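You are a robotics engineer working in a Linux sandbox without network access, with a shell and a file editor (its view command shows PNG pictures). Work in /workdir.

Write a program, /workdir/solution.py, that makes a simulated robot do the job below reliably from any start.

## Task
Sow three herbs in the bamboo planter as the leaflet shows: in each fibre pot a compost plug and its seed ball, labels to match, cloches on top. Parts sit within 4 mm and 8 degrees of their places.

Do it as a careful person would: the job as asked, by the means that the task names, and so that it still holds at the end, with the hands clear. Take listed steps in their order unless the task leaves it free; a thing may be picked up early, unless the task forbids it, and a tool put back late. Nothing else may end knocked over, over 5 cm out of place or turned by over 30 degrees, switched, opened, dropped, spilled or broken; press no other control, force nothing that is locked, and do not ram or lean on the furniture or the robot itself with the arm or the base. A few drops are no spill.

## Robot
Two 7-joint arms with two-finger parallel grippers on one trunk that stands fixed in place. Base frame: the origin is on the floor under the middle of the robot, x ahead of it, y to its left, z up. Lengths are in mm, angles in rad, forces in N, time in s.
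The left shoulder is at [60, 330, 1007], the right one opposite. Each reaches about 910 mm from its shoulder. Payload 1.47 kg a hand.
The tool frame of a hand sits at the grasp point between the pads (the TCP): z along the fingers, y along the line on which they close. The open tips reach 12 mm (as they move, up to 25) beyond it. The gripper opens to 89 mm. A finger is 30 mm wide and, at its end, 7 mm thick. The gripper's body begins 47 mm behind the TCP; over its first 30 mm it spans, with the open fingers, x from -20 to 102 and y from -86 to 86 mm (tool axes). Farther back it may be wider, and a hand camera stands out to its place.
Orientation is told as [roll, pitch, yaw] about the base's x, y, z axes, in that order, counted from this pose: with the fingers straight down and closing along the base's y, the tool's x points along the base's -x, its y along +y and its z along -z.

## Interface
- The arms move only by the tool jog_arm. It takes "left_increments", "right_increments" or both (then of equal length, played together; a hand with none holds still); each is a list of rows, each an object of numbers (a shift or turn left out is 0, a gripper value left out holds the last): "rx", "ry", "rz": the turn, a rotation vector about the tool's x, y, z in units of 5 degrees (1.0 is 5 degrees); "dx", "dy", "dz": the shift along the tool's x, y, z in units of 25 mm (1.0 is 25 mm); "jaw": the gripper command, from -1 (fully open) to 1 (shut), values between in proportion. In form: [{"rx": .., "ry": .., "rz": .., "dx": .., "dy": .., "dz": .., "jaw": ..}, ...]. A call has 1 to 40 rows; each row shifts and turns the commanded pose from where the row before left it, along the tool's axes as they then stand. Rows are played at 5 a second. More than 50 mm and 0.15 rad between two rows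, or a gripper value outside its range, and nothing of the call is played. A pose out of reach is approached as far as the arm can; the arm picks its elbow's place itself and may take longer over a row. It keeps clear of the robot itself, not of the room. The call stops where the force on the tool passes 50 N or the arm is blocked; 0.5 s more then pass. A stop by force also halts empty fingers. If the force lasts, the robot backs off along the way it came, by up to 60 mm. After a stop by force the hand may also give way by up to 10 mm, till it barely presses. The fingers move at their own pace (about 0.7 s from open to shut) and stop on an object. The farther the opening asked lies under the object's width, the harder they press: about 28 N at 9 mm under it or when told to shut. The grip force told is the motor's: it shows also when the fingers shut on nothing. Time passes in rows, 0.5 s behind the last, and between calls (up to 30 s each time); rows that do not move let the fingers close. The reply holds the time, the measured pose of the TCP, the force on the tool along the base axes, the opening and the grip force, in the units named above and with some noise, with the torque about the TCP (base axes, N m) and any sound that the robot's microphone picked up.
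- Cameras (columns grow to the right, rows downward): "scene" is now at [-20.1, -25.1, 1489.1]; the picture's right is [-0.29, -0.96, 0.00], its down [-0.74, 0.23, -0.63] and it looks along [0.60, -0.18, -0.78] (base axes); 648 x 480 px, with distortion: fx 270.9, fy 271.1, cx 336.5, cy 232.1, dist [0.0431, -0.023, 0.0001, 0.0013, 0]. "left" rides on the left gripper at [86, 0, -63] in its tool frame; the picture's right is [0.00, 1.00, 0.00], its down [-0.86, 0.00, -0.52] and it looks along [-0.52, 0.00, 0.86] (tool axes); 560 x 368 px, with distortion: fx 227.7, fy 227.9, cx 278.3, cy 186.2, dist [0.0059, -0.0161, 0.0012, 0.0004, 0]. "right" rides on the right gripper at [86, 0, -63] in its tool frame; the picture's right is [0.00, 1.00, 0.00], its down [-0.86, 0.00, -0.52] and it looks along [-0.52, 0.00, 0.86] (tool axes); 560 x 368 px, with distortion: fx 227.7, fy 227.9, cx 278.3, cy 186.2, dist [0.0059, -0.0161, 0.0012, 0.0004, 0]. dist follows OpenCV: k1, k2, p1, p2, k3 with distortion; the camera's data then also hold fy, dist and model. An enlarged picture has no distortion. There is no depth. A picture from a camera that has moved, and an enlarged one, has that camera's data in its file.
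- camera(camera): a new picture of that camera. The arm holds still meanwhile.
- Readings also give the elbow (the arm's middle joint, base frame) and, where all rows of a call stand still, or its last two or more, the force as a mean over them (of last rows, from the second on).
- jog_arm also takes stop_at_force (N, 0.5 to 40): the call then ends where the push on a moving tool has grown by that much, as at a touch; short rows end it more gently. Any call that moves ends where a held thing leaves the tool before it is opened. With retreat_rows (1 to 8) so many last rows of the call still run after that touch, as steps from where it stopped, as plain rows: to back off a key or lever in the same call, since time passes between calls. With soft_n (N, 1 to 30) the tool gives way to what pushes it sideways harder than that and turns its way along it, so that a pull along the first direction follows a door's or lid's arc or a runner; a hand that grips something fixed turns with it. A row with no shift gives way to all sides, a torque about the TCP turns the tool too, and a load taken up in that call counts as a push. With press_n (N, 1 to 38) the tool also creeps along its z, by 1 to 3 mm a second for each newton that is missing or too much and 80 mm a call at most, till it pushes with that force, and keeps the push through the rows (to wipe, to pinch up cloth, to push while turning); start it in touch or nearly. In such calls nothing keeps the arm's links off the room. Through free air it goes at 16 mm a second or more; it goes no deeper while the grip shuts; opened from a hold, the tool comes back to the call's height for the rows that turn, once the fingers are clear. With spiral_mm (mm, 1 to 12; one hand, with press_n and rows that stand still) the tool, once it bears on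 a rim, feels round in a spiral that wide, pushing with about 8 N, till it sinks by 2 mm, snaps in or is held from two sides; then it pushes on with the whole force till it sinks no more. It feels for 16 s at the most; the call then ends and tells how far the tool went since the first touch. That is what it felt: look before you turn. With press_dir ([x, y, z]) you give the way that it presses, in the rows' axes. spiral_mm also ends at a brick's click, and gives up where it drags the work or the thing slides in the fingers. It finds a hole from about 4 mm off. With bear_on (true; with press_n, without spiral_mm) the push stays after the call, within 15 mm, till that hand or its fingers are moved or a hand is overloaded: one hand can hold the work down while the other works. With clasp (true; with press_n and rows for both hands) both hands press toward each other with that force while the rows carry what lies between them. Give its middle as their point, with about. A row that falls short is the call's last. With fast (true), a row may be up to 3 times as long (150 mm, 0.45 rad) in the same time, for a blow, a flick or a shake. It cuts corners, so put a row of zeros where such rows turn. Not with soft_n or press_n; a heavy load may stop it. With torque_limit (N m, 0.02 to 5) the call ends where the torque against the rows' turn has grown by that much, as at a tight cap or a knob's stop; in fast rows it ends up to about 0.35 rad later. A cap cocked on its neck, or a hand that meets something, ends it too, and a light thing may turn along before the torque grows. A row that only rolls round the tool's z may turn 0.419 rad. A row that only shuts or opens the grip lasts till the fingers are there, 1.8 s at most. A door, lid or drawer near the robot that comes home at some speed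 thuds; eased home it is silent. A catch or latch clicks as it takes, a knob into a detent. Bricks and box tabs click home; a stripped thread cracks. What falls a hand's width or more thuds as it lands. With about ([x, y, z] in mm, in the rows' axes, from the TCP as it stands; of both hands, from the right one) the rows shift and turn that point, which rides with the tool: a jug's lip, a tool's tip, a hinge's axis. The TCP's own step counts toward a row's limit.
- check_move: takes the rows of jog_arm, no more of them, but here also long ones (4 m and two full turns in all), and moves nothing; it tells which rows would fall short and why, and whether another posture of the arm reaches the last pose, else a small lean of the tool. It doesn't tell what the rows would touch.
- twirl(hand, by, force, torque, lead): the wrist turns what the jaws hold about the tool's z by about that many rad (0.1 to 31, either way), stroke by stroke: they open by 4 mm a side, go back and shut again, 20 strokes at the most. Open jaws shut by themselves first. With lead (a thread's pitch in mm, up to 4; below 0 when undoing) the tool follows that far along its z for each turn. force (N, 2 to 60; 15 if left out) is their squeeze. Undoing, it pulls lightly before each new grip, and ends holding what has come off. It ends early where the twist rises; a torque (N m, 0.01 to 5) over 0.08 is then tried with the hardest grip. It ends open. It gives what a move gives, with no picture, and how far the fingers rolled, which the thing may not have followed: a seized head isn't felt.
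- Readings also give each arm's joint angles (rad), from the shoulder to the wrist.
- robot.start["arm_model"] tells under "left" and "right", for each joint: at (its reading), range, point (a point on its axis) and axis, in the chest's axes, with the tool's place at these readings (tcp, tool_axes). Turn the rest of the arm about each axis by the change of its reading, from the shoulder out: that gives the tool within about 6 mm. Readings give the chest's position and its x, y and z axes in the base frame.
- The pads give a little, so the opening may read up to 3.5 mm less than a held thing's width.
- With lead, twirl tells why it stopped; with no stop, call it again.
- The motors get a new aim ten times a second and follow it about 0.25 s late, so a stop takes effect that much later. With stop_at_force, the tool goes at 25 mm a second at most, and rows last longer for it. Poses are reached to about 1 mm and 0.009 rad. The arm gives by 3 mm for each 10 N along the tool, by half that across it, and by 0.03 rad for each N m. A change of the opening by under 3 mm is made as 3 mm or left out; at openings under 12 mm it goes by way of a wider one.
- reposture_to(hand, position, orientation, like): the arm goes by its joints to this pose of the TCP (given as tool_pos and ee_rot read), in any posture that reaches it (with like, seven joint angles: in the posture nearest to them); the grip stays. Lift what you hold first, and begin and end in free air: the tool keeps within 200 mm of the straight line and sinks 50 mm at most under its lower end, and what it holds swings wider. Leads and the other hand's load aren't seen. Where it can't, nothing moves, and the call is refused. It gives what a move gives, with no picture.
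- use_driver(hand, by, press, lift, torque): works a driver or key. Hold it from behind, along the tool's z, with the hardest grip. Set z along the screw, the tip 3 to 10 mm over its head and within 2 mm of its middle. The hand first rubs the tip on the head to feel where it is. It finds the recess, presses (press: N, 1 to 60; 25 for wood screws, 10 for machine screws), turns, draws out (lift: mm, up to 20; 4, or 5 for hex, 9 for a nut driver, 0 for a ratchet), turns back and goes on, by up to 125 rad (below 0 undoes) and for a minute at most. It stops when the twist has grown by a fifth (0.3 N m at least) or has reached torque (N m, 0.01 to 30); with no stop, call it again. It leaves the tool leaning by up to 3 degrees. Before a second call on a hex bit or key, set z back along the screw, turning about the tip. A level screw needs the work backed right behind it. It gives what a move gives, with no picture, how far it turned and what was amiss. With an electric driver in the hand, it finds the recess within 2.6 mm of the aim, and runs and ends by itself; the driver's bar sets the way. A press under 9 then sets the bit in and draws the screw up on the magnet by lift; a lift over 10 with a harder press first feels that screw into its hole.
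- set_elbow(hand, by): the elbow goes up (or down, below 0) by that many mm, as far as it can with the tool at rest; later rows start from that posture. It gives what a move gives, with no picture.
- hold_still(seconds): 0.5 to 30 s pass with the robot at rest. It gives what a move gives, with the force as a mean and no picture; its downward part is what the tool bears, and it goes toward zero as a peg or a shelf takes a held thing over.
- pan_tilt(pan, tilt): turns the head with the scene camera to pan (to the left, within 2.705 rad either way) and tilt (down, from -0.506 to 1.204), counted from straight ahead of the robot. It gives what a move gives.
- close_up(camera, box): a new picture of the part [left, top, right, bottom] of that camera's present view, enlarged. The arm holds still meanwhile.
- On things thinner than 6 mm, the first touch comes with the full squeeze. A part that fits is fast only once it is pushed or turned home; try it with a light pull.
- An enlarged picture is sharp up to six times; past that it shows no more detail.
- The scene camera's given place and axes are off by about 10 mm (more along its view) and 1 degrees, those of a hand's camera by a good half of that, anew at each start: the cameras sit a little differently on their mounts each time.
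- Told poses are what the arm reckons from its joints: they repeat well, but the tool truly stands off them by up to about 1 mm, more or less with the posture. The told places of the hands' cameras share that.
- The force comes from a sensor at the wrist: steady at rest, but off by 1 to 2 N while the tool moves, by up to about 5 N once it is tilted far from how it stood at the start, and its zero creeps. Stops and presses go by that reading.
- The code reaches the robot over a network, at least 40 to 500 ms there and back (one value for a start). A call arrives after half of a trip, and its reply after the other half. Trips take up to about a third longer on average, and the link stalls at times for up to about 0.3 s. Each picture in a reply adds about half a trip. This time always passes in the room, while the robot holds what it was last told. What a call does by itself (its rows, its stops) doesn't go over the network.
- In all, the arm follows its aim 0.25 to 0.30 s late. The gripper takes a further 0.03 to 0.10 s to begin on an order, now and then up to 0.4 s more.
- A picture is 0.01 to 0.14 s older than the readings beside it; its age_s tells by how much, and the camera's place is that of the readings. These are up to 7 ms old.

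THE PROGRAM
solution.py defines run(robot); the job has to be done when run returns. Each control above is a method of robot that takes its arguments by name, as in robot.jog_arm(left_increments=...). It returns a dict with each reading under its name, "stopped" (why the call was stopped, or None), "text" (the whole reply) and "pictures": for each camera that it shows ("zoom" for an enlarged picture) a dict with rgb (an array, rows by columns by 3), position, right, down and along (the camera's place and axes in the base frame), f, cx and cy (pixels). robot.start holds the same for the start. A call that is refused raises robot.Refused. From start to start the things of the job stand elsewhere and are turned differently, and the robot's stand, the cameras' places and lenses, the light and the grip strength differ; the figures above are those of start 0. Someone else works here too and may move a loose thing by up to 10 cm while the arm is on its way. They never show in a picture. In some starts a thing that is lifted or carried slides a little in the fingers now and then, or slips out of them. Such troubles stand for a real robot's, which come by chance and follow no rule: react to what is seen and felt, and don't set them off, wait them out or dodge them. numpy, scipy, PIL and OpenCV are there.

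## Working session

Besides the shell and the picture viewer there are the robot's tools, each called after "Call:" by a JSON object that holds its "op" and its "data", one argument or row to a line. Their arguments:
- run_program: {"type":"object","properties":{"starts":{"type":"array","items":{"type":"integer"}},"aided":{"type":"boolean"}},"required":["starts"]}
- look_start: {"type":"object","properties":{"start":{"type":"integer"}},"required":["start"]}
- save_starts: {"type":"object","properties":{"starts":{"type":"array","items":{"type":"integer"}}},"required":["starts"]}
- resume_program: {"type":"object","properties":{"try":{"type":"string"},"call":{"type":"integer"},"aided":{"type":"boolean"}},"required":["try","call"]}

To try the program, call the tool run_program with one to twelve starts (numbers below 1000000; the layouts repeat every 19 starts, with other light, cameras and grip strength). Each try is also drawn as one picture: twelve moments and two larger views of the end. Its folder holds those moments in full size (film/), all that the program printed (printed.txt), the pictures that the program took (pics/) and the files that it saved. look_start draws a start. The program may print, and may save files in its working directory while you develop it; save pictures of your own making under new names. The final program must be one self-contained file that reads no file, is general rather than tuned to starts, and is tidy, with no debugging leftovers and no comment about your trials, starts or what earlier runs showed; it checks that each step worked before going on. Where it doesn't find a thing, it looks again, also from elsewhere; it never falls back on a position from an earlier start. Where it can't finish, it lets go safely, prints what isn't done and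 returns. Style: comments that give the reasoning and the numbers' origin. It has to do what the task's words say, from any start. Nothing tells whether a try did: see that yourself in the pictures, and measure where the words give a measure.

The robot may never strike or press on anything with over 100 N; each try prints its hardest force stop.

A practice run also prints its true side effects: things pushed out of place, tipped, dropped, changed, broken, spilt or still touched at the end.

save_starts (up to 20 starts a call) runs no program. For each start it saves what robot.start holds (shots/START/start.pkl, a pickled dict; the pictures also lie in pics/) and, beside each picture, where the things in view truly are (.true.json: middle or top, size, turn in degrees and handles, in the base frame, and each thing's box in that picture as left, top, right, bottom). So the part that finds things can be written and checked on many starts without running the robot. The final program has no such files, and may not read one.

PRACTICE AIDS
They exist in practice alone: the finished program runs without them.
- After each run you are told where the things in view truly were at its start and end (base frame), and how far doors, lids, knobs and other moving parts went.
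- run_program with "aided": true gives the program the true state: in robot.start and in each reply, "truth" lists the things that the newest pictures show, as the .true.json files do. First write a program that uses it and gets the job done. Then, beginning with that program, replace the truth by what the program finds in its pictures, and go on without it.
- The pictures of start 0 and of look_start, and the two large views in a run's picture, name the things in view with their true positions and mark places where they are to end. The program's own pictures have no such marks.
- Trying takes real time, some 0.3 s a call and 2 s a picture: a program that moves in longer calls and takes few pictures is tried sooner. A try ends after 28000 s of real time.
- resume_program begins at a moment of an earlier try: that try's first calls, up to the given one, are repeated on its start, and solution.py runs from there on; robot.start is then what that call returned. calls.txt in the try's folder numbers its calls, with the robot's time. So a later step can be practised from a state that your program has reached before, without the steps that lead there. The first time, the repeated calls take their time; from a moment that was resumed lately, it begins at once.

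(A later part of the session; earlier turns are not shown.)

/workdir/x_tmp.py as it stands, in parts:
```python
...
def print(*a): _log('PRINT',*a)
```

View /workdir/runs/060_start101/film.png

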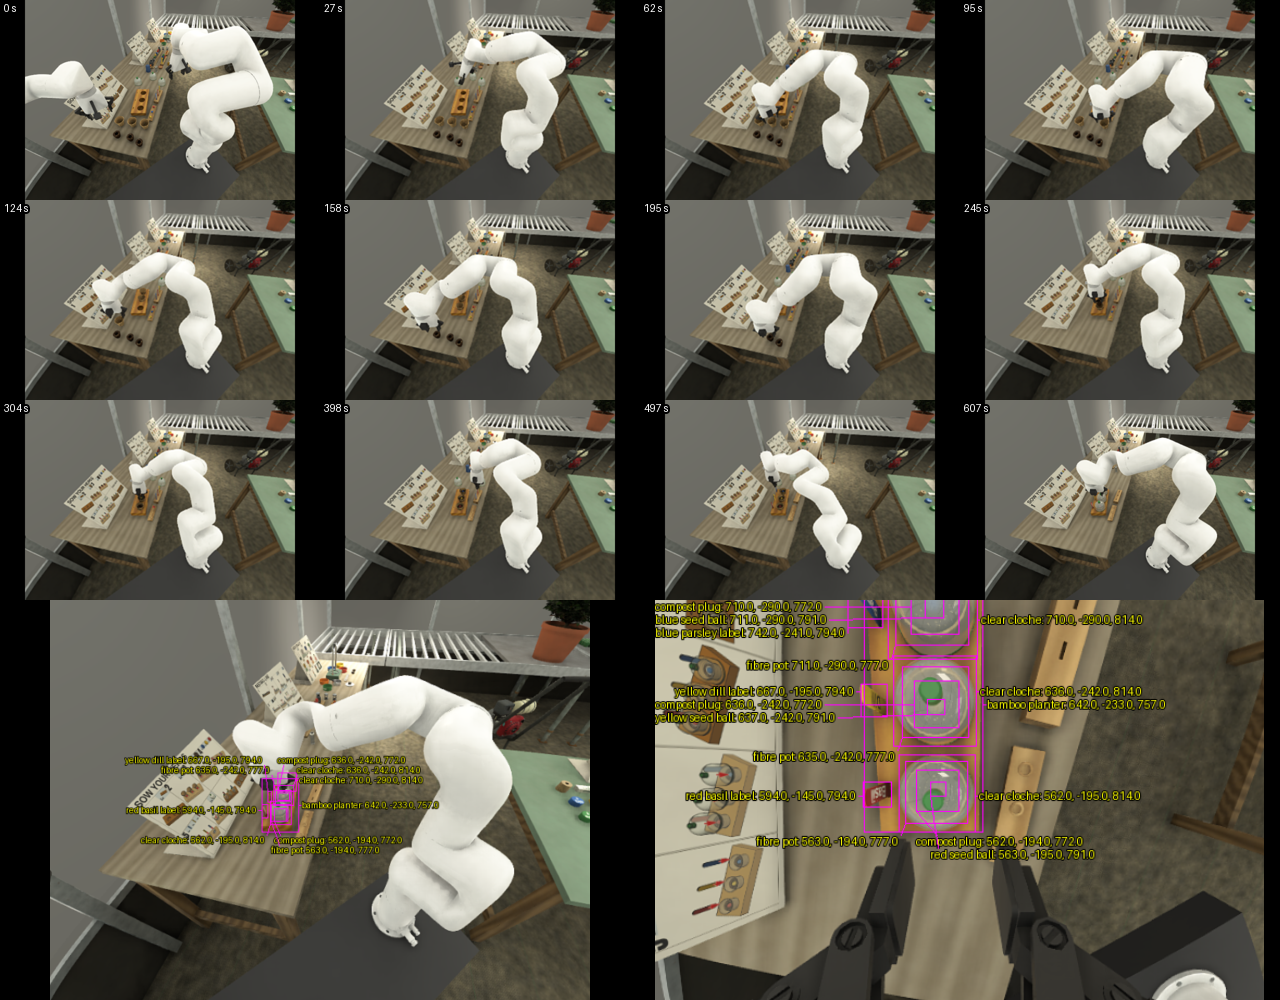

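```bash
cd /workdir; cat > chk.py <<'EOF'
import numpy as np,sys
def chk(n,pl,yaw,parts):
    """parts: 15 xyz in the order printed (pot, plug, ball, label, cloche) x3"""
    a=np.radians(yaw);R=np.array([[np.cos(a),-np.sin(a)],[np.sin(a),np.cos(a)]])
    P=np.array(parts,float).reshape(3,5,3);Z=[777,772,791,794,814];w=[0]*5;ok=True
    for k in range(5):
        used=[]
        for i in range(3):
            q=R.T@(P[i,k,:2]-pl);y=46.15 if k==3 else -10.8
            s=int(np.argmin([abs(q[0]-x) for x in(-88,0,88)]));used.append(s)
            d=np.linalg.norm([q[0]-(-88,0,88)[s],q[1]-y,P[i,k,2]-Z[k]]);w[k]=max(w[k],d)
        if sorted(used)!=[0,1,2] or (k in(2,3) and used!=[0,1,2]): ok=False
    print(n,'OK ' if ok and max(w)<4 else 'BAD',np.round(w,1))
if __name__=='__main__':
  for l in sys.stdin:
    if l.strip():
        v=[float(x) for x in l.split()];chk(int(v[0]),np.array(v[1:3]),v[3],v[4:])
EOF
python chk.py <<'EOF'
100 661 -236 -56 603 -168 777 700 -315 772 603 -168 791 650 -138 794 651 -240 814 701 -315 777 603 -168 772 653 -242 791 700 -210 794 603 -169 814 653 -242 777 653 -242 772 701 -315 791 748 -284 794 701 -315 814
101 642 -233 -33 635 -242 777 562 -194 772 563 -195 791 594 -145 794 636 -242 814 711 -290 777 636 -242 772 637 -242 791 667 -195 794 562 -195 814 563 -194 777 710 -290 772 711 -290 791 742 -241 794 710 -290 814
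102 644 -226 -54 635 -232 777 635 -233 772 583 -163 791 630 -128 794 634 -232 814 686 -304 777 687 -304 772 636 -232 791 681 -200 794 584 -161 814 583 -161 777 583 -162 772 687 -305 791 733 -271 794 687 -303 814
103 659 -216 -43 589 -165 777 652 -224 772 588 -164 791 627 -123 794 651 -224 814 716 -285 777 715 -285 772 651 -224 791 691 -183 794 586 -163 814 651 -224 777 589 -163 772 715 -285 791 755 -243 794 715 -284 814
104 664 -217 -67 619 -141 777 619 -141 772 619 -141 791 671 -119 794 654 -221 814 689 -301 777 690 -302 772 655 -222 791 706 -200 794 619 -140 814 654 -222 777 654 -221 772 689 -302 791 742 -280 794 690 -303 814
105 670 -227 -50 605 -169 777 605 -167 772 605 -168 791 650 -130 794 662 -235 814 720 -302 777 720 -301 772 662 -234 791 707 -196 794 605 -166 814 662 -235 777 662 -235 772 719 -302 791 764 -264 794 720 -302 814
106 650 -212 -49 585 -153 777 585 -152 772 585 -153 791 628 -114 794 643 -219 814 700 -285 777 700 -287 772 643 -220 791 683 -182 794 585 -153 814 643 -219 777 643 -220 772 700 -286 791 743 -249 794 700 -286 814
107 644 -249 -41 570 -200 777 570 -199 772 570 -200 791 608 -157 794 636 -256 814 704 -315 777 637 -257 772 637 -256 791 674 -215 794 569 -199 814 636 -257 777 704 -315 772 705 -315 791 741 -271 794 703 -315 814
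108 691 -211 -46 623 -156 777 683 -218 772 622 -155 791 663 -117 794 682 -218 814 744 -282 777 743 -282 772 683 -219 791 724 -180 794 622 -154 814 683 -219 777 623 -156 772 745 -282 791 784 -244 794 745 -282 814
109 674 -219 -29 591 -186 777 591 -185 772 593 -186 791 619 -136 794 669 -229 814 669 -227 777 747 -272 772 669 -229 791 696 -179 794 591 -184 814 747 -272 777 670 -228 772 747 -272 791 773 -222 794 746 -272 814
110 666 -225 -50 600 -166 777 601 -166 772 602 -164 791 642 -129 794 657 -232 814 714 -299 777 714 -299 772 658 -231 791 700 -194 794 600 -164 814 656 -231 777 658 -232 772 715 -299 791 757 -262 794 715 -299 814
111 649 -228 -57 592 -161 777 593 -162 772 592 -161 791 639 -129 794 641 -234 814 689 -308 777 688 -310 772 640 -235 791 686 -204 794 592 -161 814 641 -235 777 641 -235 772 688 -309 791 737 -276 794 688 -309 814
EOF
cat src/e_job.py
```

```text
100 OK  [1.1 1.3 1.1 1.  2.3]
101 OK  [1.1 0.3 1.1 1.6 0.9]
102 OK  [1.1 1.  1.9 1.2 1.3]
103 OK  [2.1 1.9 1.5 1.2 1.6]
104 OK  [1.3 1.6 1.2 1.5 1.7]
105 OK  [2.5 1.7 1.5 2.2 1.8]
106 OK  [1.2 1.6 1.5 1.9 1.2]
107 OK  [0.9 0.7 1.7 1.  1.6]
108 OK  [1.2 1.4 0.7 2.2 1.3]
109 OK  [1.6 1.6 1.6 0.8 2. ]
110 OK  [2.  1.5 1.  3.  1.3]
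111 OK  [1.5 2.3 1.3 2.  1.3]


# ---------------------------------------------------------------------------- the table

STEPS = (Pot, Plug, Ball, Label, Cloche)  # the leaflet's order


def grid(corners, spacing):
    """Points all over the parallelogram with those four corners."""
    a, b = corners[1] - corners[0], corners[3] - corners[0]
    s, t = np.meshgrid(*[np.linspace(0, 1, int(np.linalg.norm(v) / spacing) + 2) for v in (a, b)])
    return corners[0] + s.reshape(-1, 1) * a + t.reshape(-1, 1) * b


class Table:
    """What is known to stand on the table."""

    def __init__(self, planter):
        self.planter = planter
        self.leaflet = None
        self.herbs = list(HERBS)
        self.parts = []
        self.block = None  # corners of the top of the block that holds the labels
        self.spots = []    # places that are known to be on the table

    @property
    def z(self):
        return self.planter.p[2] - PLANTER_HEIGHT

    @property
    def empty(self):
        return all(part.station is None for part in self.parts)

    def seat(self, kind, station):
        return self.planter @ upright(STATIONS[station], *kind.seat)

    def colour(self, kind, station):
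        return self.herbs[station] if kind in (Ball, Label) else None

    def like(self, kind, colour):
        return [p for p in self.parts if isinstance(p, kind) and p.colour is colour]

    def lacks(self, kind, colour):
        """How many such parts are not accounted for."""
        return (1 if colour else len(STATIONS)) - len(self.like(kind, colour))

    def placed(self, kind, station):
        return next((p for p in self.parts if isinstance(p, kind) and p.station == station), None)

    def candidates(self, kind, station):
        """The loose parts that may go to that station, or only those that lie in its way.  The
        nearest comes first, so that none stands under its path; a fallen one comes last, when
        there is more room round it."""
        parts = self.like(kind, self.colour(kind, station))
        loose = sorted((p for p in parts if p.station is None),
                       key=lambda p: (p.fallen, self.miss(p, station)))
        return [p for p in loose if self.miss(p, station) < 65.0] or loose

    def obstacles(self, without=()):
        clouds = [self.planter(grid(rectangle(PLANTER_HALF), 12.0))]
        clouds += [p.pose(p.body[::1 + len(p.body) // 60]) for p in self.parts if p not in without]
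        if self.leaflet:
            clouds.append(self.leaflet(grid(LEAFLET, 16.0)))
        if self.block is not None:
            clouds.append(grid(self.block, 10.0))
        return np.vstack(clouds)

    def note_layout(self):
        """What the parts tell as they are laid out: the labels show where their block is,
        and the table surely runs on between the pots and the plugs."""
        labels = [p.pose.p for p in self.parts if isinstance(p, Label)]
        if len(labels) > 1:
            frame = upright(*np.mean(labels, axis=0)[:2], self.z, bearing(labels[1] - labels[0]))
            self.block = frame(rectangle(BLOCK_HALF, BLOCK_HEIGHT))
        places = [p.pose.p for p in self.parts if isinstance(p, (Pot, Plug))]
        self.spots = [(a + b) / 2 for a, b in itertools.combinations_with_replacement(places, 2)]

    def free_poses(self, part, tilt, swings):
        """The part on the five spots with the most room, and with 60 mm round them at least,
        tilted in those directions as counted from the way out from the shoulder."""
        points = self.obstacles([part])
        room = [np.linalg.norm((points - spot)[:, :2], axis=1).min() for spot in self.spots]
        spots = [self.spots[i] for i in np.argsort(room)[::-1][:5] if room[i] > 60.0]
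        poses = [part.laid(spot, bearing(spot - SHOULDER) + swing, tilt)
                 for spot in spots for swing in swings]
        return [pose.shifted((self.z - pose(part.body)[:, 2].min()) * UP) for pose in poses]

    def uncluttered(self, view):
        """The picture without the known parts and without the leaflet's drawings of them."""
        return view.without([p.pose(p.body) for p in self.parts]
                            + ([self.leaflet(LEAFLET)] if self.leaflet else []))

    def showing(self, part, view):
        """The picture without the pots and cloches that stand in front of that part."""
        def distance(other):
            return np.linalg.norm(other.middle - view.camera.p)

        return view.without([p.pose(p.body) for p in self.parts
                             if isinstance(p, (Pot, Cloche)) and distance(p) < distance(part)])

    def could_hold(self, part, pose):
        """Whether a part can really be there: in reach, on the table or on something low that
        stands there, and not inside the planter, whose wells and coloured dots look like parts."""
        middle = self.planter.inverse()(pose([0.0, 0.0, part.height / 2]))
        beside = (np.abs(middle[:2]) - PLANTER_HALF).max()
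        over_table = pose(part.body)[:, 2].min() - self.z
        return (np.linalg.norm(pose.p - SHOULDER) < 1020.0
                and -6.0 < over_table < (18.0 if beside > 150.0 else 80.0)
                and (middle[2] > 0.0 or beside > 5.0))

    def notice(self, views, kind, colour):
        """Add the parts of one kind that these pictures show standing as they were laid out."""
        part, level = kind(colour), np.r_[self.planter.p[:2], self.z + kind.stand]
        sightings = [(fit.match ** 4 * view.scale(fit.pose.p), fit.pose) for view in views
                     for fit in find_standing(view, part, level, 560.0)
                     if self.could_hold(part, fit.pose)]
        # A place counts by all the sightings near it, and the sharpest of those tells the pose.
        while sightings and self.lacks(kind, colour):
            near = np.array([[np.linalg.norm(a.p - b.p) < 20.0 for _, a in sightings]
                             for _, b in sightings])
            group = near[np.argmax(near @ [weight for weight, _ in sightings])]
            best = max((s for s, member in zip(sightings, group) if member), key=lambda s: s[0])
            self.parts.append(kind(colour, best[1]))
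            sightings = [s for s, member in zip(sightings, group) if not member]

    def notice_stray(self, views, kind, colour, near):
        """Add one such part that these two pictures show, wherever and however it has come to
        rest.  Returns whether there was one."""
        part = kind(colour)
        for station in range(len(STATIONS)):
            if self.colour(kind, station) is colour and not self.placed(kind, station) \
                    and self.try_seat(views, part, station):
                self.parts.append(part)
                return True
        views = [self.uncluttered(view) for view in views]
        shapes = [kind(colour)] + ([FlatLabel(colour)] if kind is Label else [])
        found = [(fit, part) for part in shapes
                 for z in (self.z + part.stand / 2, self.planter.p[2])
                 for fit in find_stray(views, part, np.r_[near[:2], z], 320.0)
                 if self.could_hold(part, fit.pose)]
        if found:
            fit, part = max(found, key=lambda pair: pair[0].match)
            part.pose, part.stray = self.at_rest(part, fit.pose), True
            self.parts.append(part)
        return bool(found)

    def at_rest(self, part, pose):
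        """A pose that was measured from afar, set right on the level that the part rests on."""
        for tilt in (0.0, part.lying, 180.0):
            if tilt is not None and abs(pose.tilt - tilt) < STRAIGHT and type(part) is not Label:
                pose = part.laid(pose([0.0, 0.0, part.height / 2]), bearing(pose.R[:, 2]), tilt)
        gaps = np.array([self.z, self.z + part.stand, self.planter.p[2]]) \
            - pose(part.body)[:, 2].min()
        gap = min(gaps, key=abs)
        return pose.shifted(gap * UP) if abs(gap) < 6.0 else pose

    def try_seat(self, views, part, station):
        """Measure the part at that station; returns whether it shows there.  It counts as in
        place within 3 mm and 6 degrees, which leaves the rest of the task's 4 mm and 8 degrees
        for the error of measuring.  A slot leaves a label less play than that, and what lies
        deep in a pot cannot be taken out again."""
        seat, part.sunk = self.seat(part, station), part.buried
        moves = freedom(4, 4, 0.5, 0.4 * part.lean)
        fit = max((part.fit(views, seat.shifted(by), moves, 5.0)
                   for by in [np.zeros(3), *circle(3.0, 0.0, 5)]), key=lambda fit: fit.match)
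        if fit.match < part.least_seated or fit.seen < 0.3:
            return False
        part.pose = fit.pose
        limit = 4.5 if isinstance(part, Label) else 3.0
        if part.holder or self.miss(part, station) < limit and fit.pose.tilt < 6.0:
            part.station = station
        part.stray = part.station is None
        return True

    def miss(self, part, station):
        return float(np.linalg.norm((part.middle - self.seat(part, station).p)[:2]))

    def move_planter(self, x, y, yaw):
        pose = upright(x, y, self.planter.p[2], yaw)
        shift = pose @ self.planter.inverse()
        for part in self.parts:
            if part.station is not None:
                part.pose = shift @ part.pose
        self.planter = pose

    def track_planter(self, view):
        """Take the planter's place from this picture, which takes out the error of the arm's
        posture.  Returns whether it shows within a few millimetres of where it was."""
        view, outline = self.uncluttered(view), planter_outline(self.empty)
        fit = fit_outline([view], outline, self.planter, freedom(2, 2, yaw=1), (5, 3, 1.5, 1))

        def crosswise(view, pose):  # the long edges would also match after a push along them
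            return [edge.where(abs(edge.ahead[:, 1]) > 0.7) for edge in outline(view, pose)]

        ends = fit_outline([view], crosswise, fit.pose, freedom(0.1), (1.5,))
        if fit.match < 0.55 or ends.match < 0.15 and ends.seen > 0.08:
            return False
        self.move_planter(*fit.pose.p[:2], fit.pose.yaw)
        return True

    def recover_planter(self, view):
        """The same, in a wide picture, for a planter that may have been pushed farther.  That
        does not turn it round, and with pots in its wells its front is hard to tell."""
        before = self.planter
        fit = find_planter(view, before.p, 280.0, self.empty)
        for pose in [fit.pose, before] if fit else [before]:
            self.move_planter(*pose.p[:2], before.yaw + wrap(2.0 * (pose.yaw - before.yaw)) / 2.0)
            if self.track_planter(view):
                return True
        return False


# ---------------------------------------------------------------------------- the job

@dataclass
class Plan:
    grip: Pose
    take: Stance
    put: Stance
    seats: bool  # whether it ends in the planter rather than on a free spot


class Sower:
    # Where the hand looks from: x, y and z in the planter's frame, heading against the
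    # planter's, pitch.  Each shows the planter and, beyond it, one side of the table.  The
    # four headings and the two pitches set the camera's mount apart from the planter's place.
    LOOKOUTS = ((0, -70, 176, 90, 0), (-110, -30, 190, 180, 20), (0, -50, 226, 270, 25),
                (20, -50, 200, 340, 0))

    def __init__(self, robot):
        self.robot = robot
        self.arm = Arm(robot)
        self.table = None
        self.shaken = False  # whether a setback may have moved the planter

    # ---- finding things

    def lookouts(self):
        planter = self.table.planter
        stances = [Stance(planter([x, y, z]), planter.yaw + heading, pitch)
                   for x, y, z, heading, pitch in self.LOOKOUTS]
        return [Stance(s.p, s.outward + np.clip(s.heading - s.outward, 35.0, 325.0), s.pitch)
                for s in stances]

    def look_from_head(self):
        """The head's pictures and the planter in them.  The head turns if it is not in view."""
        ahead = np.array([600.0, -100.0, TABLE_Z + PLANTER_HEIGHT])
        for pan in (None, -0.3, 0.2, -0.8):
            if pan is not None:
                self.robot.pan_tilt(pan=pan, tilt=0.85)
            wide = View(self.robot.camera(camera="scene")["pictures"]["scene"])
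            near = View(close_up(self.robot, "scene", wide, ahead + [0, -100, 0], 1000.0))
            fit = find_planter(near, ahead, 500.0) or find_planter(wide, ahead, 500.0)
            if fit:
                return wide, near, fit.pose
        raise Setback("the planter is nowhere to be seen")

    def survey(self):
        """Find the planter, calibrate the hand camera on it, and find everything else."""
        arm = self.arm
        arm.take_home_posture()
        wide, near, rough = self.look_from_head()
        table = self.table = Table(upright(*rough.p[:2], TABLE_Z + PLANTER_HEIGHT, rough.yaw))
        table.leaflet = find_leaflet(wide, rough)
        sightings, close, around = [], [], []
        for stance in self.lookouts():
            self.travel(stance, margin=40.0)
            view = arm.look(table.planter.p, 360.0)
            fit = find_planter(view, table.planter.p, 220.0)
            if fit:
                fit = fit_outline([view], planter_outline(True), fit.pose, freedom(5, 5, 5, 1, 1),
                                  (1.5, 1.0, 1.0))
                sightings.append((view.told, view.told.inverse() @ fit.pose))
                close.append(view)
            around.append(arm.look())
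        if len(sightings) < 3:
            raise Setback("the hand camera does not find the planter")
        mount, planter, misfit = solve_mount(sightings)
        if misfit.max() > 5.0:
            raise Setback("the planter moved while it was being measured")

        arm.mount, table.planter = mount, planter
        for view in close + around:
            view.camera = view.told @ mount
        for view in (wide, near):
            view.camera = planter @ rough.inverse() @ view.told
        arm.gains = white_balance(close[0], planter)
        near.rebalance(white_balance(near, planter))
        for view in close + around:
            view.rebalance(arm.gains)
        table.leaflet = find_leaflet(wide, planter)
        table.herbs = next(filter(None, (read_herbs(v, planter) for v in close)), table.herbs)
        views = [table.uncluttered(view) for view in [near] + around]
        for kind in STEPS:
            for colour in HERBS if kind in (Ball, Label) else (None,):
                table.notice(views, kind, colour)
        table.note_layout()
< truncated lines 310-467 >
...on) if isinstance(part, Label) else (standing, None)
            choices = [(part.holds[0], *best)] + [(height, across, None) for height in part.holds]
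        plans = (self.best_plan(part, [part.righting_grip(pitch, height)
                                       for pitch in range(-180, 180, 3)], goals, place)
                 for height, goals, place in choices)
        return next(filter(None, plans), None)

    # ---- taking and putting

    def look_from_side(self, part, over):
        """A second picture, which tells how a stray part rests and how a label is turned.  The
        list is empty if there is no room for the hand on either side."""
        def leeway(stance):
            return min(stance.spare_reach(), self.room(stance, self.arm.opening, points))

        points = self.table.obstacles()
        for rise in (0.0, 30.0, 60.0):
            side = max((over.raised(rise).aside(by) for by in (-60.0, 60.0)), key=leeway)
            if leeway(side) > 10.0:
                self.travel(side)
                return [self.table.showing(part, self.arm.look(part.middle, 170.0))]
        return []

    def take(self, part, grip, heading):
        """Look at the part from just over it until it shows where it is expected, grip it and
        lift it clear."""
        arm = self.arm
        arm.set_jaws(part.jaws[0])
        grasp = self.stance_for(part.straightened(), grip, heading)
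        hover = 17.0 + part.pose(part.body)[:, 2].max() - lowest(grasp.pose, hand_boxes(part.width))
        doubtful = isinstance(part, Label) or part.stray
        slanting = self.look_from_side(part, grasp.raised(hover)) if doubtful else []
        for _ in range(6):
            self.travel(grasp.raised(hover))
            view = self.table.showing(part, arm.look(part.middle, 150.0))
            fit = part.locate([view] + slanting, part.pose, 8.0)
            if fit.match < part.least_match:
                raise Setback(f"the {part} is not where it was")
            part.pose, before = fit.pose, grasp
            heading = min(part.headings(part.pose), key=lambda h: abs(wrap(h - before.heading)))
            grasp = self.stance_for(part.straightened(), grip, heading)
            if np.linalg.norm(grasp.p - before.p) + 0.2 * abs(grasp.heading - before.heading) < 1.5:
                break
        else:
            raise Setback(f"the {part} does not stay still")

        # For a flat label the fingers go on till they touch what it lies on, if that is near.
        flat = isinstance(part, FlatLabel)
        arm.move(grasp.raised(-5.0 if flat else 0.0), pace=6.0, touch=4.0)
        if arm.tool.p[2] > grasp.p[2] + (8.0 if flat else 4.5):
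            raise Setback(f"the fingers met something on the way down to the {part}")
        if isinstance(part, Pot):
            arm.set_jaws(62.0)  # a short last stroke does not hit the thin wall
        arm.set_jaws(part.jaws[1])
        if not arm.holds_something() or arm.opening > part.width + 5.0:
            arm.set_jaws(part.jaws[0])
            raise Setback(f"the fingers did not close on the {part}")
        arm.load, arm.source = part, arm.stance
        arm.grip = arm.tool.inverse() @ grasp.pose @ grip
        part.sunk, part.held = 0.0, True
        if not arm.move(arm.stance.raised(34.0), pace=12.0):
            raise Setback(f"the {part} did not come up with the hand")

    def measure_load(self, view):
        """The pads keep the part between them, but it may have slid or turned there."""
        arm, part = self.arm, self.arm.load
        expected = arm.tool @ arm.grip
        across = arm.tool.R[:, 1]
        ahead, zero = np.cross(across, UP), np.zeros(3)
        sink = 0.3 if isinstance(part, Label) else 2.0  # seen edge on, a label shows no size
        moves = [np.r_[3.0 * ahead, zero], np.r_[3.0 * across, zero], np.r_[sink * UP, zero]]
        if not isinstance(part, Ball):
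            moves.append(np.r_[zero, 3.0 * across])
        if isinstance(part, (Label, Plug)):  # a plug may lie along one pad with its taper
            moves.append(np.r_[zero, (3.0 if isinstance(part, Plug) else 0.5) * ahead])
        fit = max((part.fit([view], expected, moves, reach, part.pinch) for reach in (3.0, 10.0)),
                  key=lambda fit: fit.match)
        if fit.match < 0.5:
            raise Setback(f"the {part} is not in the fingers as it should be")
        # Half hidden by the fingers, a round part is measured to some 1 mm along the line of
        # sight.  A smaller change than twice that says less than the look before the grip.
        shift = fit.pose.p - expected.p
        steady = np.hypot(shift @ ahead, shift[2]) < 2.0 and not isinstance(part, Label)
        part.pose = expected.shifted((shift @ across) * across) if steady else fit.pose
        arm.grip = arm.tool.inverse() @ part.pose

    def target(self, part, station):
        """The pose to bring the part to.  A plug or a ball has at least 1.4 mm of play in what
        takes it; 1 mm of that is used to make up for the miss of that part."""
        seat = self.table.seat(part, station)
        if part.holder is None:
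            return seat
        miss = (self.table.placed(part.holder, station).middle - seat.p) * [1.0, 1.0, 0.0]
        return seat.shifted(miss * max(0.0, 1.0 - 1.0 / (np.linalg.norm(miss) + 1e-6)))

    def line_up(self, part, station, heading, aside):
        """Hold the part just over its way in, by a picture that shows both it and the planter.
        Returns the stance that would seat it."""
        arm, table = self.arm, self.table
        label, lift = isinstance(part, Label), part.entry + 7.0
        last = None
        for _ in range(4):
            target = self.target(part, station).shifted(aside * table.planter.R[:, 1])
            heading = min(part.headings(target), key=lambda h: abs(wrap(h - heading)))
            seated = self.stance_for(target, arm.grip, heading)
            # A label would hide its slot from the camera, so it is held back for the picture.
            back = turn("z", heading) @ [16.0 if label else 0.0, 0.0, 0.0]
            outlook = Stance(seated.p + back + lift * UP, heading, seated.pitch)
            if last and np.linalg.norm(outlook.pose(arm.grip.p) - last.pose(arm.grip.p)) < 2.5:
                break
            self.travel(outlook)
            last = outlook
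            view = arm.look(target.p + (lift + 8.0) * UP, 210.0)
            self.measure_load(view)
            self.watch_planter(view)
        else:
            raise Setback(f"the {part} does not stay still")
        if label:
            arm.settle_at(seated.raised(lift), 0.35, arm.grip.p, table.planter.R[:, 1])
        else:
            arm.settle_at(seated.raised(lift), 0.7, arm.grip.p, np.eye(3)[:2])
        return seated

    def put(self, part, station, heading):
        """Lower the part into its place until it touches down, and let it go."""
        arm = self.arm
        # A label has 0.8 mm of play in its slot: if it lands beside it, feel to either side.
        for aside in (0.0, 0.0, 0.7, -0.7, 1.4, -1.4):
            seated = self.line_up(part, station, heading, aside)
            goal = seated.raised(part.drop)
            if not arm.move(goal, pace=4.0, touch=3.0) and isinstance(part, Label) \
                    and arm.tool.p[2] < seated.p[2] + part.entry - 3.5:
                arm.move(goal, pace=4.0, touch=8.0)  # its point is in, and rubs on the slot's end
            if arm.tool.p[2] < goal.p[2] + 8.0:  # on any rim it would have stopped far higher
                break
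            arm.move(seated.raised(part.entry + 7.0), pace=12.0)
        else:
            raise Setback(f"the {part} does not go into its place")
        self.release(part, self.table.seat(part, station))

    def set_down(self, part, stance):
        """Lower the part onto a free spot until it touches the table, and let it go."""
        arm = self.arm
        self.travel(stance.raised(34.0))
        for _ in range(3):  # well over the table, a jolt may have passed for the touch
            if arm.tool.p[2] > stance.p[2] + 8.0:
                arm.move(stance.raised(-4.0), pace=4.0, touch=3.0)
        self.release(part, arm.tool @ arm.grip)

    def release(self, part, pose):
        arm = self.arm
        arm.set_jaws(part.jaws[2])
        arm.load, part.held, part.pose = None, False, pose
        clear = pose(part.body)[:, 2].max() + 20.0 - lowest(arm.tool, hand_boxes(arm.opening))
        arm.move(arm.stance.raised(max(clear, 45.0)), pace=15.0)

    def centre(self, part, station):
        """A plug may bounce aside as it lands, or as its ball does.  The fingertips fit into the
        pot beside the plug's hollow; they press on the plug lightly and slide it."""
        arm, outlook = self.arm, self.arm.stance
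        opening = 20.0 if isinstance(part, Ball) else 12.0
        top = self.table.seat(Plug, station)([0.0, 0.0, Plug().height])
        way = (top - part.middle) * [1.0, 1.0, 0.0]
        # Half of the way lies on either side of the middle, which keeps them off the pot's wall.
        start = Stance(top - way / 2 + fingertip(opening) * UP, outlook.heading)
        arm.set_jaws(opening)
        arm.settle_at(start.raised(20.0))
        arm.move(start.raised(-4.0), pace=4.0, touch=2.0)
        arm.slide(way, 4.0)
        arm.move(arm.stance.raised(20.0), outlook, pace=12.0)
        arm.set_jaws(part.jaws[2])

    def inspect(self, part, station):
        """Measure the part in its place, and centre it if it lies in a pot and is off.  A plug
        is held to 1.8 mm, since its ball has 1.4 mm of play in it."""
        limit = {Plug: 1.8, Ball: 2.8}.get(type(part), np.inf)
        for corrections_left in (3, 2, 1, 0):
            view = self.arm.look(part.middle, 210.0)
            self.watch_planter(view)
            if not self.table.try_seat([view], part, station):
                raise Setback(f"the {part} is not in its place")
            if self.table.miss(part, station) < limit or not corrections_left:
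                return
            self.centre(part, station)

    def let_go(self):
        """After a setback: return what the hand holds to where it was taken, and rise clear."""
        arm, part = self.arm, self.arm.load
        if part is not None:
            try:
                if arm.holds_something():
                    self.travel(arm.source.raised(34.0))
                    arm.move(arm.source, pace=4.0, touch=3.0)
            except Setback:
                if arm.holds_something():  # no way back: set it down on what is under it
                    foot = (arm.tool @ arm.grip).p[2]
                    arm.load = None
                    arm.move(arm.stance.raised(self.table.z - foot), pace=4.0, touch=3.0)
            arm.load = None
            arm.set_jaws(part.jaws[2])
        if self.table and arm.tool.p[2] < self.table.z + 150.0:
            arm.move(arm.stance.raised(self.table.z + 150.0 - arm.tool.p[2]), pace=15.0)

    def untwist(self):
        """A steep pitch can take the wrist through its straight pose, and work near the robot can
        do the same to the shoulder.  Neither branch reaches the whole table.  The way back by
        the joints starts over the leaflet's height."""
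        arm = self.arm
        if arm.twisted:
            high = arm.stance.raised(self.table.z + 330.0 - arm.tool.p[2])
            arm.move(Stance(high.p + 0.15 * (SHOULDER - high.p) * [1.0, 1.0, 0.0],
                            high.heading, high.pitch))
            if arm.tool.p[2] > self.table.z + 250.0:
                with contextlib.suppress(self.robot.Refused):
                    arm.take_home_posture()

    def fill(self, kind, station):
        """Bring a part of that kind to the station, in six attempts at most."""
        table = self.table
        colour, last_seen = table.colour(kind, station), None
        for _ in range(6):
            part = None
            try:
                self.untwist()
                if self.shaken:
                    self.look_for_planter()
                if table.lacks(kind, colour):
                    self.search(kind, colour, self.arm.tool.p if last_seen is None else last_seen)
                if table.placed(kind, station):
                    return
                plans = ((p, self.plan(p, station)) for p in table.candidates(kind, station))
                part, plan = next((pair for pair in plans if pair[1]), (None, None))
                if part is None:
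                    print(f"The hand finds no {kind(colour)} that it can get at.")
                    return
                self.take(part, plan.grip, plan.take.heading)
                if plan.seats:
                    self.put(part, station, plan.put.heading)
                    self.inspect(part, station)
                    if part.station == station:
                        return
                    continue
                self.set_down(part, plan.put)
            except Setback as setback:
                print(f"Station {station + 1}: {setback}.")
                self.let_go()
                self.shaken = True
            if part is not None:  # only a new search tells how it has come to rest
                table.parts.remove(part)
                last_seen = self.arm.tool.p

    def sow(self):
        for attempts_left in (2, 1, 0):
            try:
                self.survey()
                break
            except Setback:
                if not attempts_left:
                    raise
        table = self.table
        for kind in STEPS:
            # The far station first, so that nothing is carried over what is already there.
            source = [p.pose.p for p in table.parts if isinstance(p, kind)] or [table.planter.p]
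            order = (0, 1, 2) if table.planter.inverse()(np.mean(source, axis=0))[0] > 0 \
                else (2, 1, 0)
            for station in order * 2:  # a part that was hemmed in may be free the second time
                if not table.placed(kind, station):
                    self.fill(kind, station)
            if not all(table.placed(kind, station) for station in order):
                break  # the next step would cover up what is missing
        self.untwist()
        self.travel(self.lookouts()[1])

    def report(self):
        for kind in STEPS:
            for station in range(len(STATIONS)):
                part = self.table and self.table.placed(kind, station)
                if not part:
                    print(f"Not done: the {kind.name} at station {station + 1}.")
                elif self.table.miss(part, station) > 4.0:
                    print(f"Not done: the {part} at station {station + 1} sits "
                          f"{self.table.miss(part, station):.1f} mm off its place.")


def run(robot):
    sower = Sower(robot)
    try:
        park_left_arm(robot)
        sower.sow()
    except (Setback, robot.Refused) as reason:
        print(f"Giving up: {reason}")
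        sower.let_go()
    sower.report()
```

```bash
cd /workdir; ls runs/060_start101/pics | grep png | tr '\n' ' '; echo; awk 'NR>=150 && NR<=215' runs/060_start101/calls.txt | cut -c1-170
```

```text
000_left.png 000_right.png 000_scene.png 003_scene.png 004_zoom.png 008_zoom.png 009_right.png 012_zoom.png 013_right.png 016_zoom.png 017_right.png 021_zoom.png 022_right.png 028_zoom.png 031_zoom.png 040_zoom.png 046_zoom.png 052_zoom.png 061_zoom.png 063_zoom.png 068_zoom.png 073_zoom.png 075_zoom.png 084_zoom.png 091_zoom.png 096_zoom.png 098_zoom.png 105_zoom.png 113_zoom.png 117_zoom.png 120_zoom.png 127_zoom.png 134_zoom.png 138_zoom.png 141_zoom.png 148_zoom.png 152_zoom.png 157_zoom.png 164_zoom.png 168_zoom.png 173_zoom.png 179_zoom.png 184_zoom.png 188_zoom.png 195_zoom.png 200_zoom.png 204_right.png 208_right.png 211_right.png 213_right.png 215_right.png 217_right.png 220_right.png 224_zoom.png 226_zoom.png 233_zoom.png 244_zoom.png 248_zoom.png 250_zoom.png 252_zoom.png 259_zoom.png 270_zoom.png 275_zoom.png 277_zoom.png 279_zoom.png 285_zoom.png 296_zoom.png 300_zoom.png 307_zoom.png 311_zoom.png 315_zoom.png 322_zoom.png 326_zoom.png 330_zoom.png 337_zoom.png 344_zoom.png 
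150 306.0 s jog_arm
151 308.1 s jog_arm
152 308.4 s close_up
153 310.3 s jog_arm
154 314.0 s jog_arm
155 316.9 s jog_arm
156 317.3 s close_up
157 320.0 s jog_arm
158 321.4 s jog_arm
159 323.4 s jog_arm
160 327.3 s jog_arm
161 329.0 s jog_arm
162 329.5 s close_up
163 331.2 s jog_arm
164 333.7 s jog_arm
165 335.0 s jog_arm
166 337.1 s jog_arm
167 337.5 s close_up
168 339.4 s jog_arm
169 344.5 s jog_arm
170 344.9 s camera
171 351.6 s jog_arm
172 353.3 s jog_arm
173 354.8 s jog_arm
174 355.2 s camera
175 357.8 s jog_arm
176 358.2 s camera
177 363.0 s jog_arm
178 363.4 s camera
179 366.1 s jog_arm
180 366.4 s camera
181 373.7 s jog_arm
182 374.0 s camera
183 376.6 s jog_arm
184 377.0 s camera
185 378.9 s jog_arm
186 385.4 s jog_arm
187 388.4 s jog_arm
188 388.8 s close_up
189 391.4 s jog_arm
190 391.7 s close_up
191 395.0 s jog_arm
192 396.2 s jog_arm
193 398.1 s jog_arm
194 402.5 s jog_arm
195 405.5 s jog_arm
196 405.8 s close_up
197 407.9 s jog_arm
198 409.3 s jog_arm
199 410.9 s jog_arm
200 412.4 s jog_arm
201 413.8 s jog_arm
202 415.3 s jog_arm
203 418.3 s jog_arm
204 419.6 s jog_arm
205 421.8 s jog_arm
206 422.4 s close_up
207 423.8 s jog_arm
208 427.5 s jog_arm
209 429.1 s jog_arm
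210 429.4 s close_up
211 432.1 s jog_arm
212 432.4 s close_up
213 434.3 s jog_arm
214 434.6 s close_up
215 437.7 s jog_arm
```

```bash
cd /workdir; sed -n 308,470p src/e_job.py
```

```text
            if all(s.spare_reach() > 5.0 and self.room(s, FULL_OPENING, points) > 15.0
                   for s in pair):
                return pair
        return None

    def search(self, kind, colour, near):
        """Look for the parts of that kind that are not accounted for: from three sides round the
        place near which one was last, then round the planter and beyond either end of it."""
        table = self.table
        places = [near] + [table.planter([x, -60.0, 0.0]) for x in (0.0, -270.0, 270.0)]
        for place, swing in itertools.product(places, (0.0, -80.0, 80.0)):
            place = np.r_[place[:2], table.z + 25.0]
            views = []
            with contextlib.suppress(NoWay):
                for outlook in self.outlooks(place, swing) or ():
                    self.travel(outlook, margin=60.0)  # the lost part may stand on the planter
                    self.arm.set_jaws(FULL_OPENING)
                    views.append(self.arm.look())
            self.untwist()
            while len(views) == 2 and table.notice_stray(views, kind, colour, place):
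                if not table.lacks(kind, colour):
                    return

    def watch_planter(self, view):
        if not self.table.track_planter(view) and not self.table.recover_planter(self.arm.look()):
            raise Setback("the planter is not where it was")

    def look_for_planter(self):
        """Measure it anew, from a lookout that shows all of it."""
        for stance in self.lookouts():
            with contextlib.suppress(NoWay):
                self.travel(stance, margin=60.0)
                if self.table.recover_planter(self.arm.look()):
                    self.shaken = False
                    return
        raise Setback("the planter is nowhere to be seen")

    # ---- planning

    @staticmethod
    def ways(start, goal):
        """Ways up, across and down, the lowest and shortest first.  Some bow towards the
        shoulder, which leads round the leaflet and keeps a high way within reach.  The last
        ones slope, for an end at which the arm cannot reach the other end's height."""
        low, high = sorted((start.p[2], goal.p[2]))
        heights = [*np.arange(high, high + 200.0, 10.0), *np.arange(low, high, 20.0)]
        for z, bow in sorted(itertools.product(heights, (0.0, 80.0, 160.0)),
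                             key=lambda way: (way[0] < high, 3.0 * abs(way[0] - high) + way[1])):
            up, over = (end.raised(max(z - end.p[2], 0.0)) for end in (start, goal))
            middle = (up.p + over.p) / 2
            middle += bow * unit((SHOULDER - middle) * [1.0, 1.0, 0.0])
            heading, pitch = (up.heading + over.heading) / 2, (up.pitch + over.pitch) / 2
            yield up, Stance(middle, heading, pitch), over

    def travel(self, goal, margin=12.0):
        """Go there by the first way that clears everything by margin, or else by the most.
        The last 40 mm down are left to settle_at, which feels its way."""
        arm, start = self.arm, self.arm.stance
        points = self.table.obstacles([arm.load])
        if self.room(goal, arm.opening, points) <= 0.0:
            raise NoWay("there is no room for the hand")
        if np.linalg.norm(goal.p - start.p) + 2 * abs(goal.heading - start.heading) > 12.0:
            bodies = [(Pose(np.zeros(3)), hand_boxes(arm.opening))]
            if arm.load:
                bodies.append((arm.grip, [(arm.load.body.min(axis=0), arm.load.body.max(axis=0))]))
            most, best = 5.0, None
            for up, middle, over in self.ways(start, goal):
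                steps = up.steps_to(middle, 20.0) + middle.steps_to(over, 20.0)
                if min(step.spare_reach() for step in steps) < 0.0:
                    continue
                room = min(clearance(step.pose @ place, boxes, points)
                           for step in [up] + steps for place, boxes in bodies)
                if room > most + 1.0:
                    near = goal.raised(min(over.p[2] - goal.p[2], 40.0))
                    most, best = room, (up, up, middle, over, over, near)
                if most > margin:
                    break
            if best is None:
                raise NoWay("there is no free way")
            if not arm.move(*best, pace=30.0 if arm.load else 40.0):
                raise Setback("the hand was stopped on its way")
        arm.settle_at(goal, 1.5)

    def room(self, stance, opening, points):
        """How far the hand keeps from those points and, but for its fingertips, from the table.
        That counts fourfold, since its height is known much better than the places of things."""
        boxes = hand_boxes(opening)
        return min(clearance(stance.pose, boxes, points),
                   4.0 * (lowest(stance.pose, boxes[2:]) - self.table.z))

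    @staticmethod
    def stance_for(pose, grip, heading):
        """The stance at which a part that is held with that grip has that pose."""
        axis = turn("z", -heading) @ pose.R[:, 2]
        pitch = np.degrees(np.arctan2(grip.R[0, 2], -grip.R[2, 2]) + np.arctan2(axis[0], axis[2]))
        return Stance(pose.p - hand_axes(heading, pitch) @ grip.p, heading, float(wrap(pitch)))

    def best_stance(self, part, pose, grip, opening, carry, points):
        """(cost, stance) of the best heading to hold the part there and to raise it to the
        height carry.  With the camera over the planter's far end the hand sees along all of it."""
        options = []
        for heading in part.headings(pose):
            stance = self.stance_for(pose, grip, heading)
            both = stance, stance.raised(max(carry - pose.p[2], 0.0))
            if min(s.spare_reach() for s in both) < 10.0 or not -38.0 < stance.pitch < 66.0:
                continue
            room = min(self.room(s, opening, points) for s in both)
            if room > 1.0:
                swing = abs(wrap(heading - self.table.planter.yaw - 180.0))
                cost = 4.0 * max(0.0, 12.0 - room) + 0.25 * abs(stance.pitch) + 0.05 * swing
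                options.append((cost, stance))
        return min(options, key=lambda option: option[0], default=(np.inf, None))

    def best_plan(self, part, grips, goals, station=None):
        """The cheapest way to bring the part to one of the goals with one of the grips, or None.
        The hand pitches only as far as the reach, the neighbours or the part's tilt call for."""
        table, source = self.table, part.straightened()
        at_source = table.obstacles([part])
        # The fingers end just over the pot that takes a plug or a ball.
        inside = part.holder and station is not None
        at_goal = table.obstacles([part] + [p for p in table.parts
                                            if inside and p.station == station])
        carry = table.planter.p[2] + (95.0 if isinstance(part, (Cloche, Label)) else 50.0)
        least, plan = np.inf, None
        for grip in grips:
            first, take = self.best_stance(part, source, grip, part.jaws[0], carry, at_source)
            for goal in goals if first < least else []:
                second, put = self.best_stance(part, goal, grip, part.jaws[2], carry, at_goal)
                if first + second < least:
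                    least, plan = first + second, Plan(grip, take, put, station is not None)
        return plan

    def plan(self, part, station):
        """A fallen part is first stood up on a free spot; a label cannot stand, and goes straight
        to its slot.  If it lies awkwardly for that, it is laid down again across the arm's way.
        One on its head is taken low and tipped 12 degrees past its balance, onto its side."""
        table, any_way = self.table, (0.0, 90.0, 180.0, 270.0)
        seat = [table.seat(part, station).shifted(part.drop * UP)]
        if not part.fallen:
            pitches = sorted(range(-25 if part.pose.tilt > STRAIGHT else 0, 60, 5), key=abs)
            return self.best_plan(part, [part.grip(pitch) for pitch in pitches], seat, station)
        if part.pose.tilt > UPTURNED:
            height = part.height - part.bite[1] - 5.0
            choices = [(height, table.free_poses(part, 117.0, any_way), None)]
        else:
            standing = table.free_poses(part, part.slant, any_way if part.slant else (0.0,))
            across = table.free_poses(part, part.lying, (90.0, 270.0))
            best = (seat, station) if isinstance(part, Label) else (standing, None)
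            choices = [(part.holds[0], *best)] + [(height, across, None) for height in part.holds]
        plans = (self.best_plan(part, [part.righting_grip(pitch, height)
                                       for pitch in range(-180, 180, 3)], goals, place)
                 for height, goals, place in choices)
        return next(filter(None, plans), None)

    # ---- taking and putting

    def look_from_side(self, part, over):
        """A second picture, which tells how a stray part rests and how a label is turned.  The
        list is empty if there is no room for the hand on either side."""
        def leeway(stance):
            return min(stance.spare_reach(), self.room(stance, self.arm.opening, points))

        points = self.table.obstacles()
```

```bash
cd /workdir; cat > strip.py <<'EOF'
import sys,cv2,numpy as np,glob
run=sys.argv[1];ims=[]
for n in sys.argv[2:]:
    f=glob.glob(f'runs/{run}/pics/{int(n):03d}_*.png')[0];im=cv2.imread(f)
    s=400/im.shape[1];im=cv2.resize(im,None,fx=s,fy=s,interpolation=cv2.INTER_AREA)
    c=np.zeros((300,400,3),np.uint8);h=min(300,im.shape[0]);c[:h]=im[:h];cv2.putText(c,str(n),(5,20),0,.7,(0,255,255),2);ims.append(c)
while len(ims)%4: ims.append(np.zeros_like(ims[0]))
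cv2.imwrite('m0.png',np.vstack([np.hstack(ims[i:i+4]) for i in range(0,len(ims),4)]))
EOF
python strip.py 060_start101 188 195 200 204 208 211 213 215 217 220 224 226 233 244 248 250
```

```text
(no output)
```

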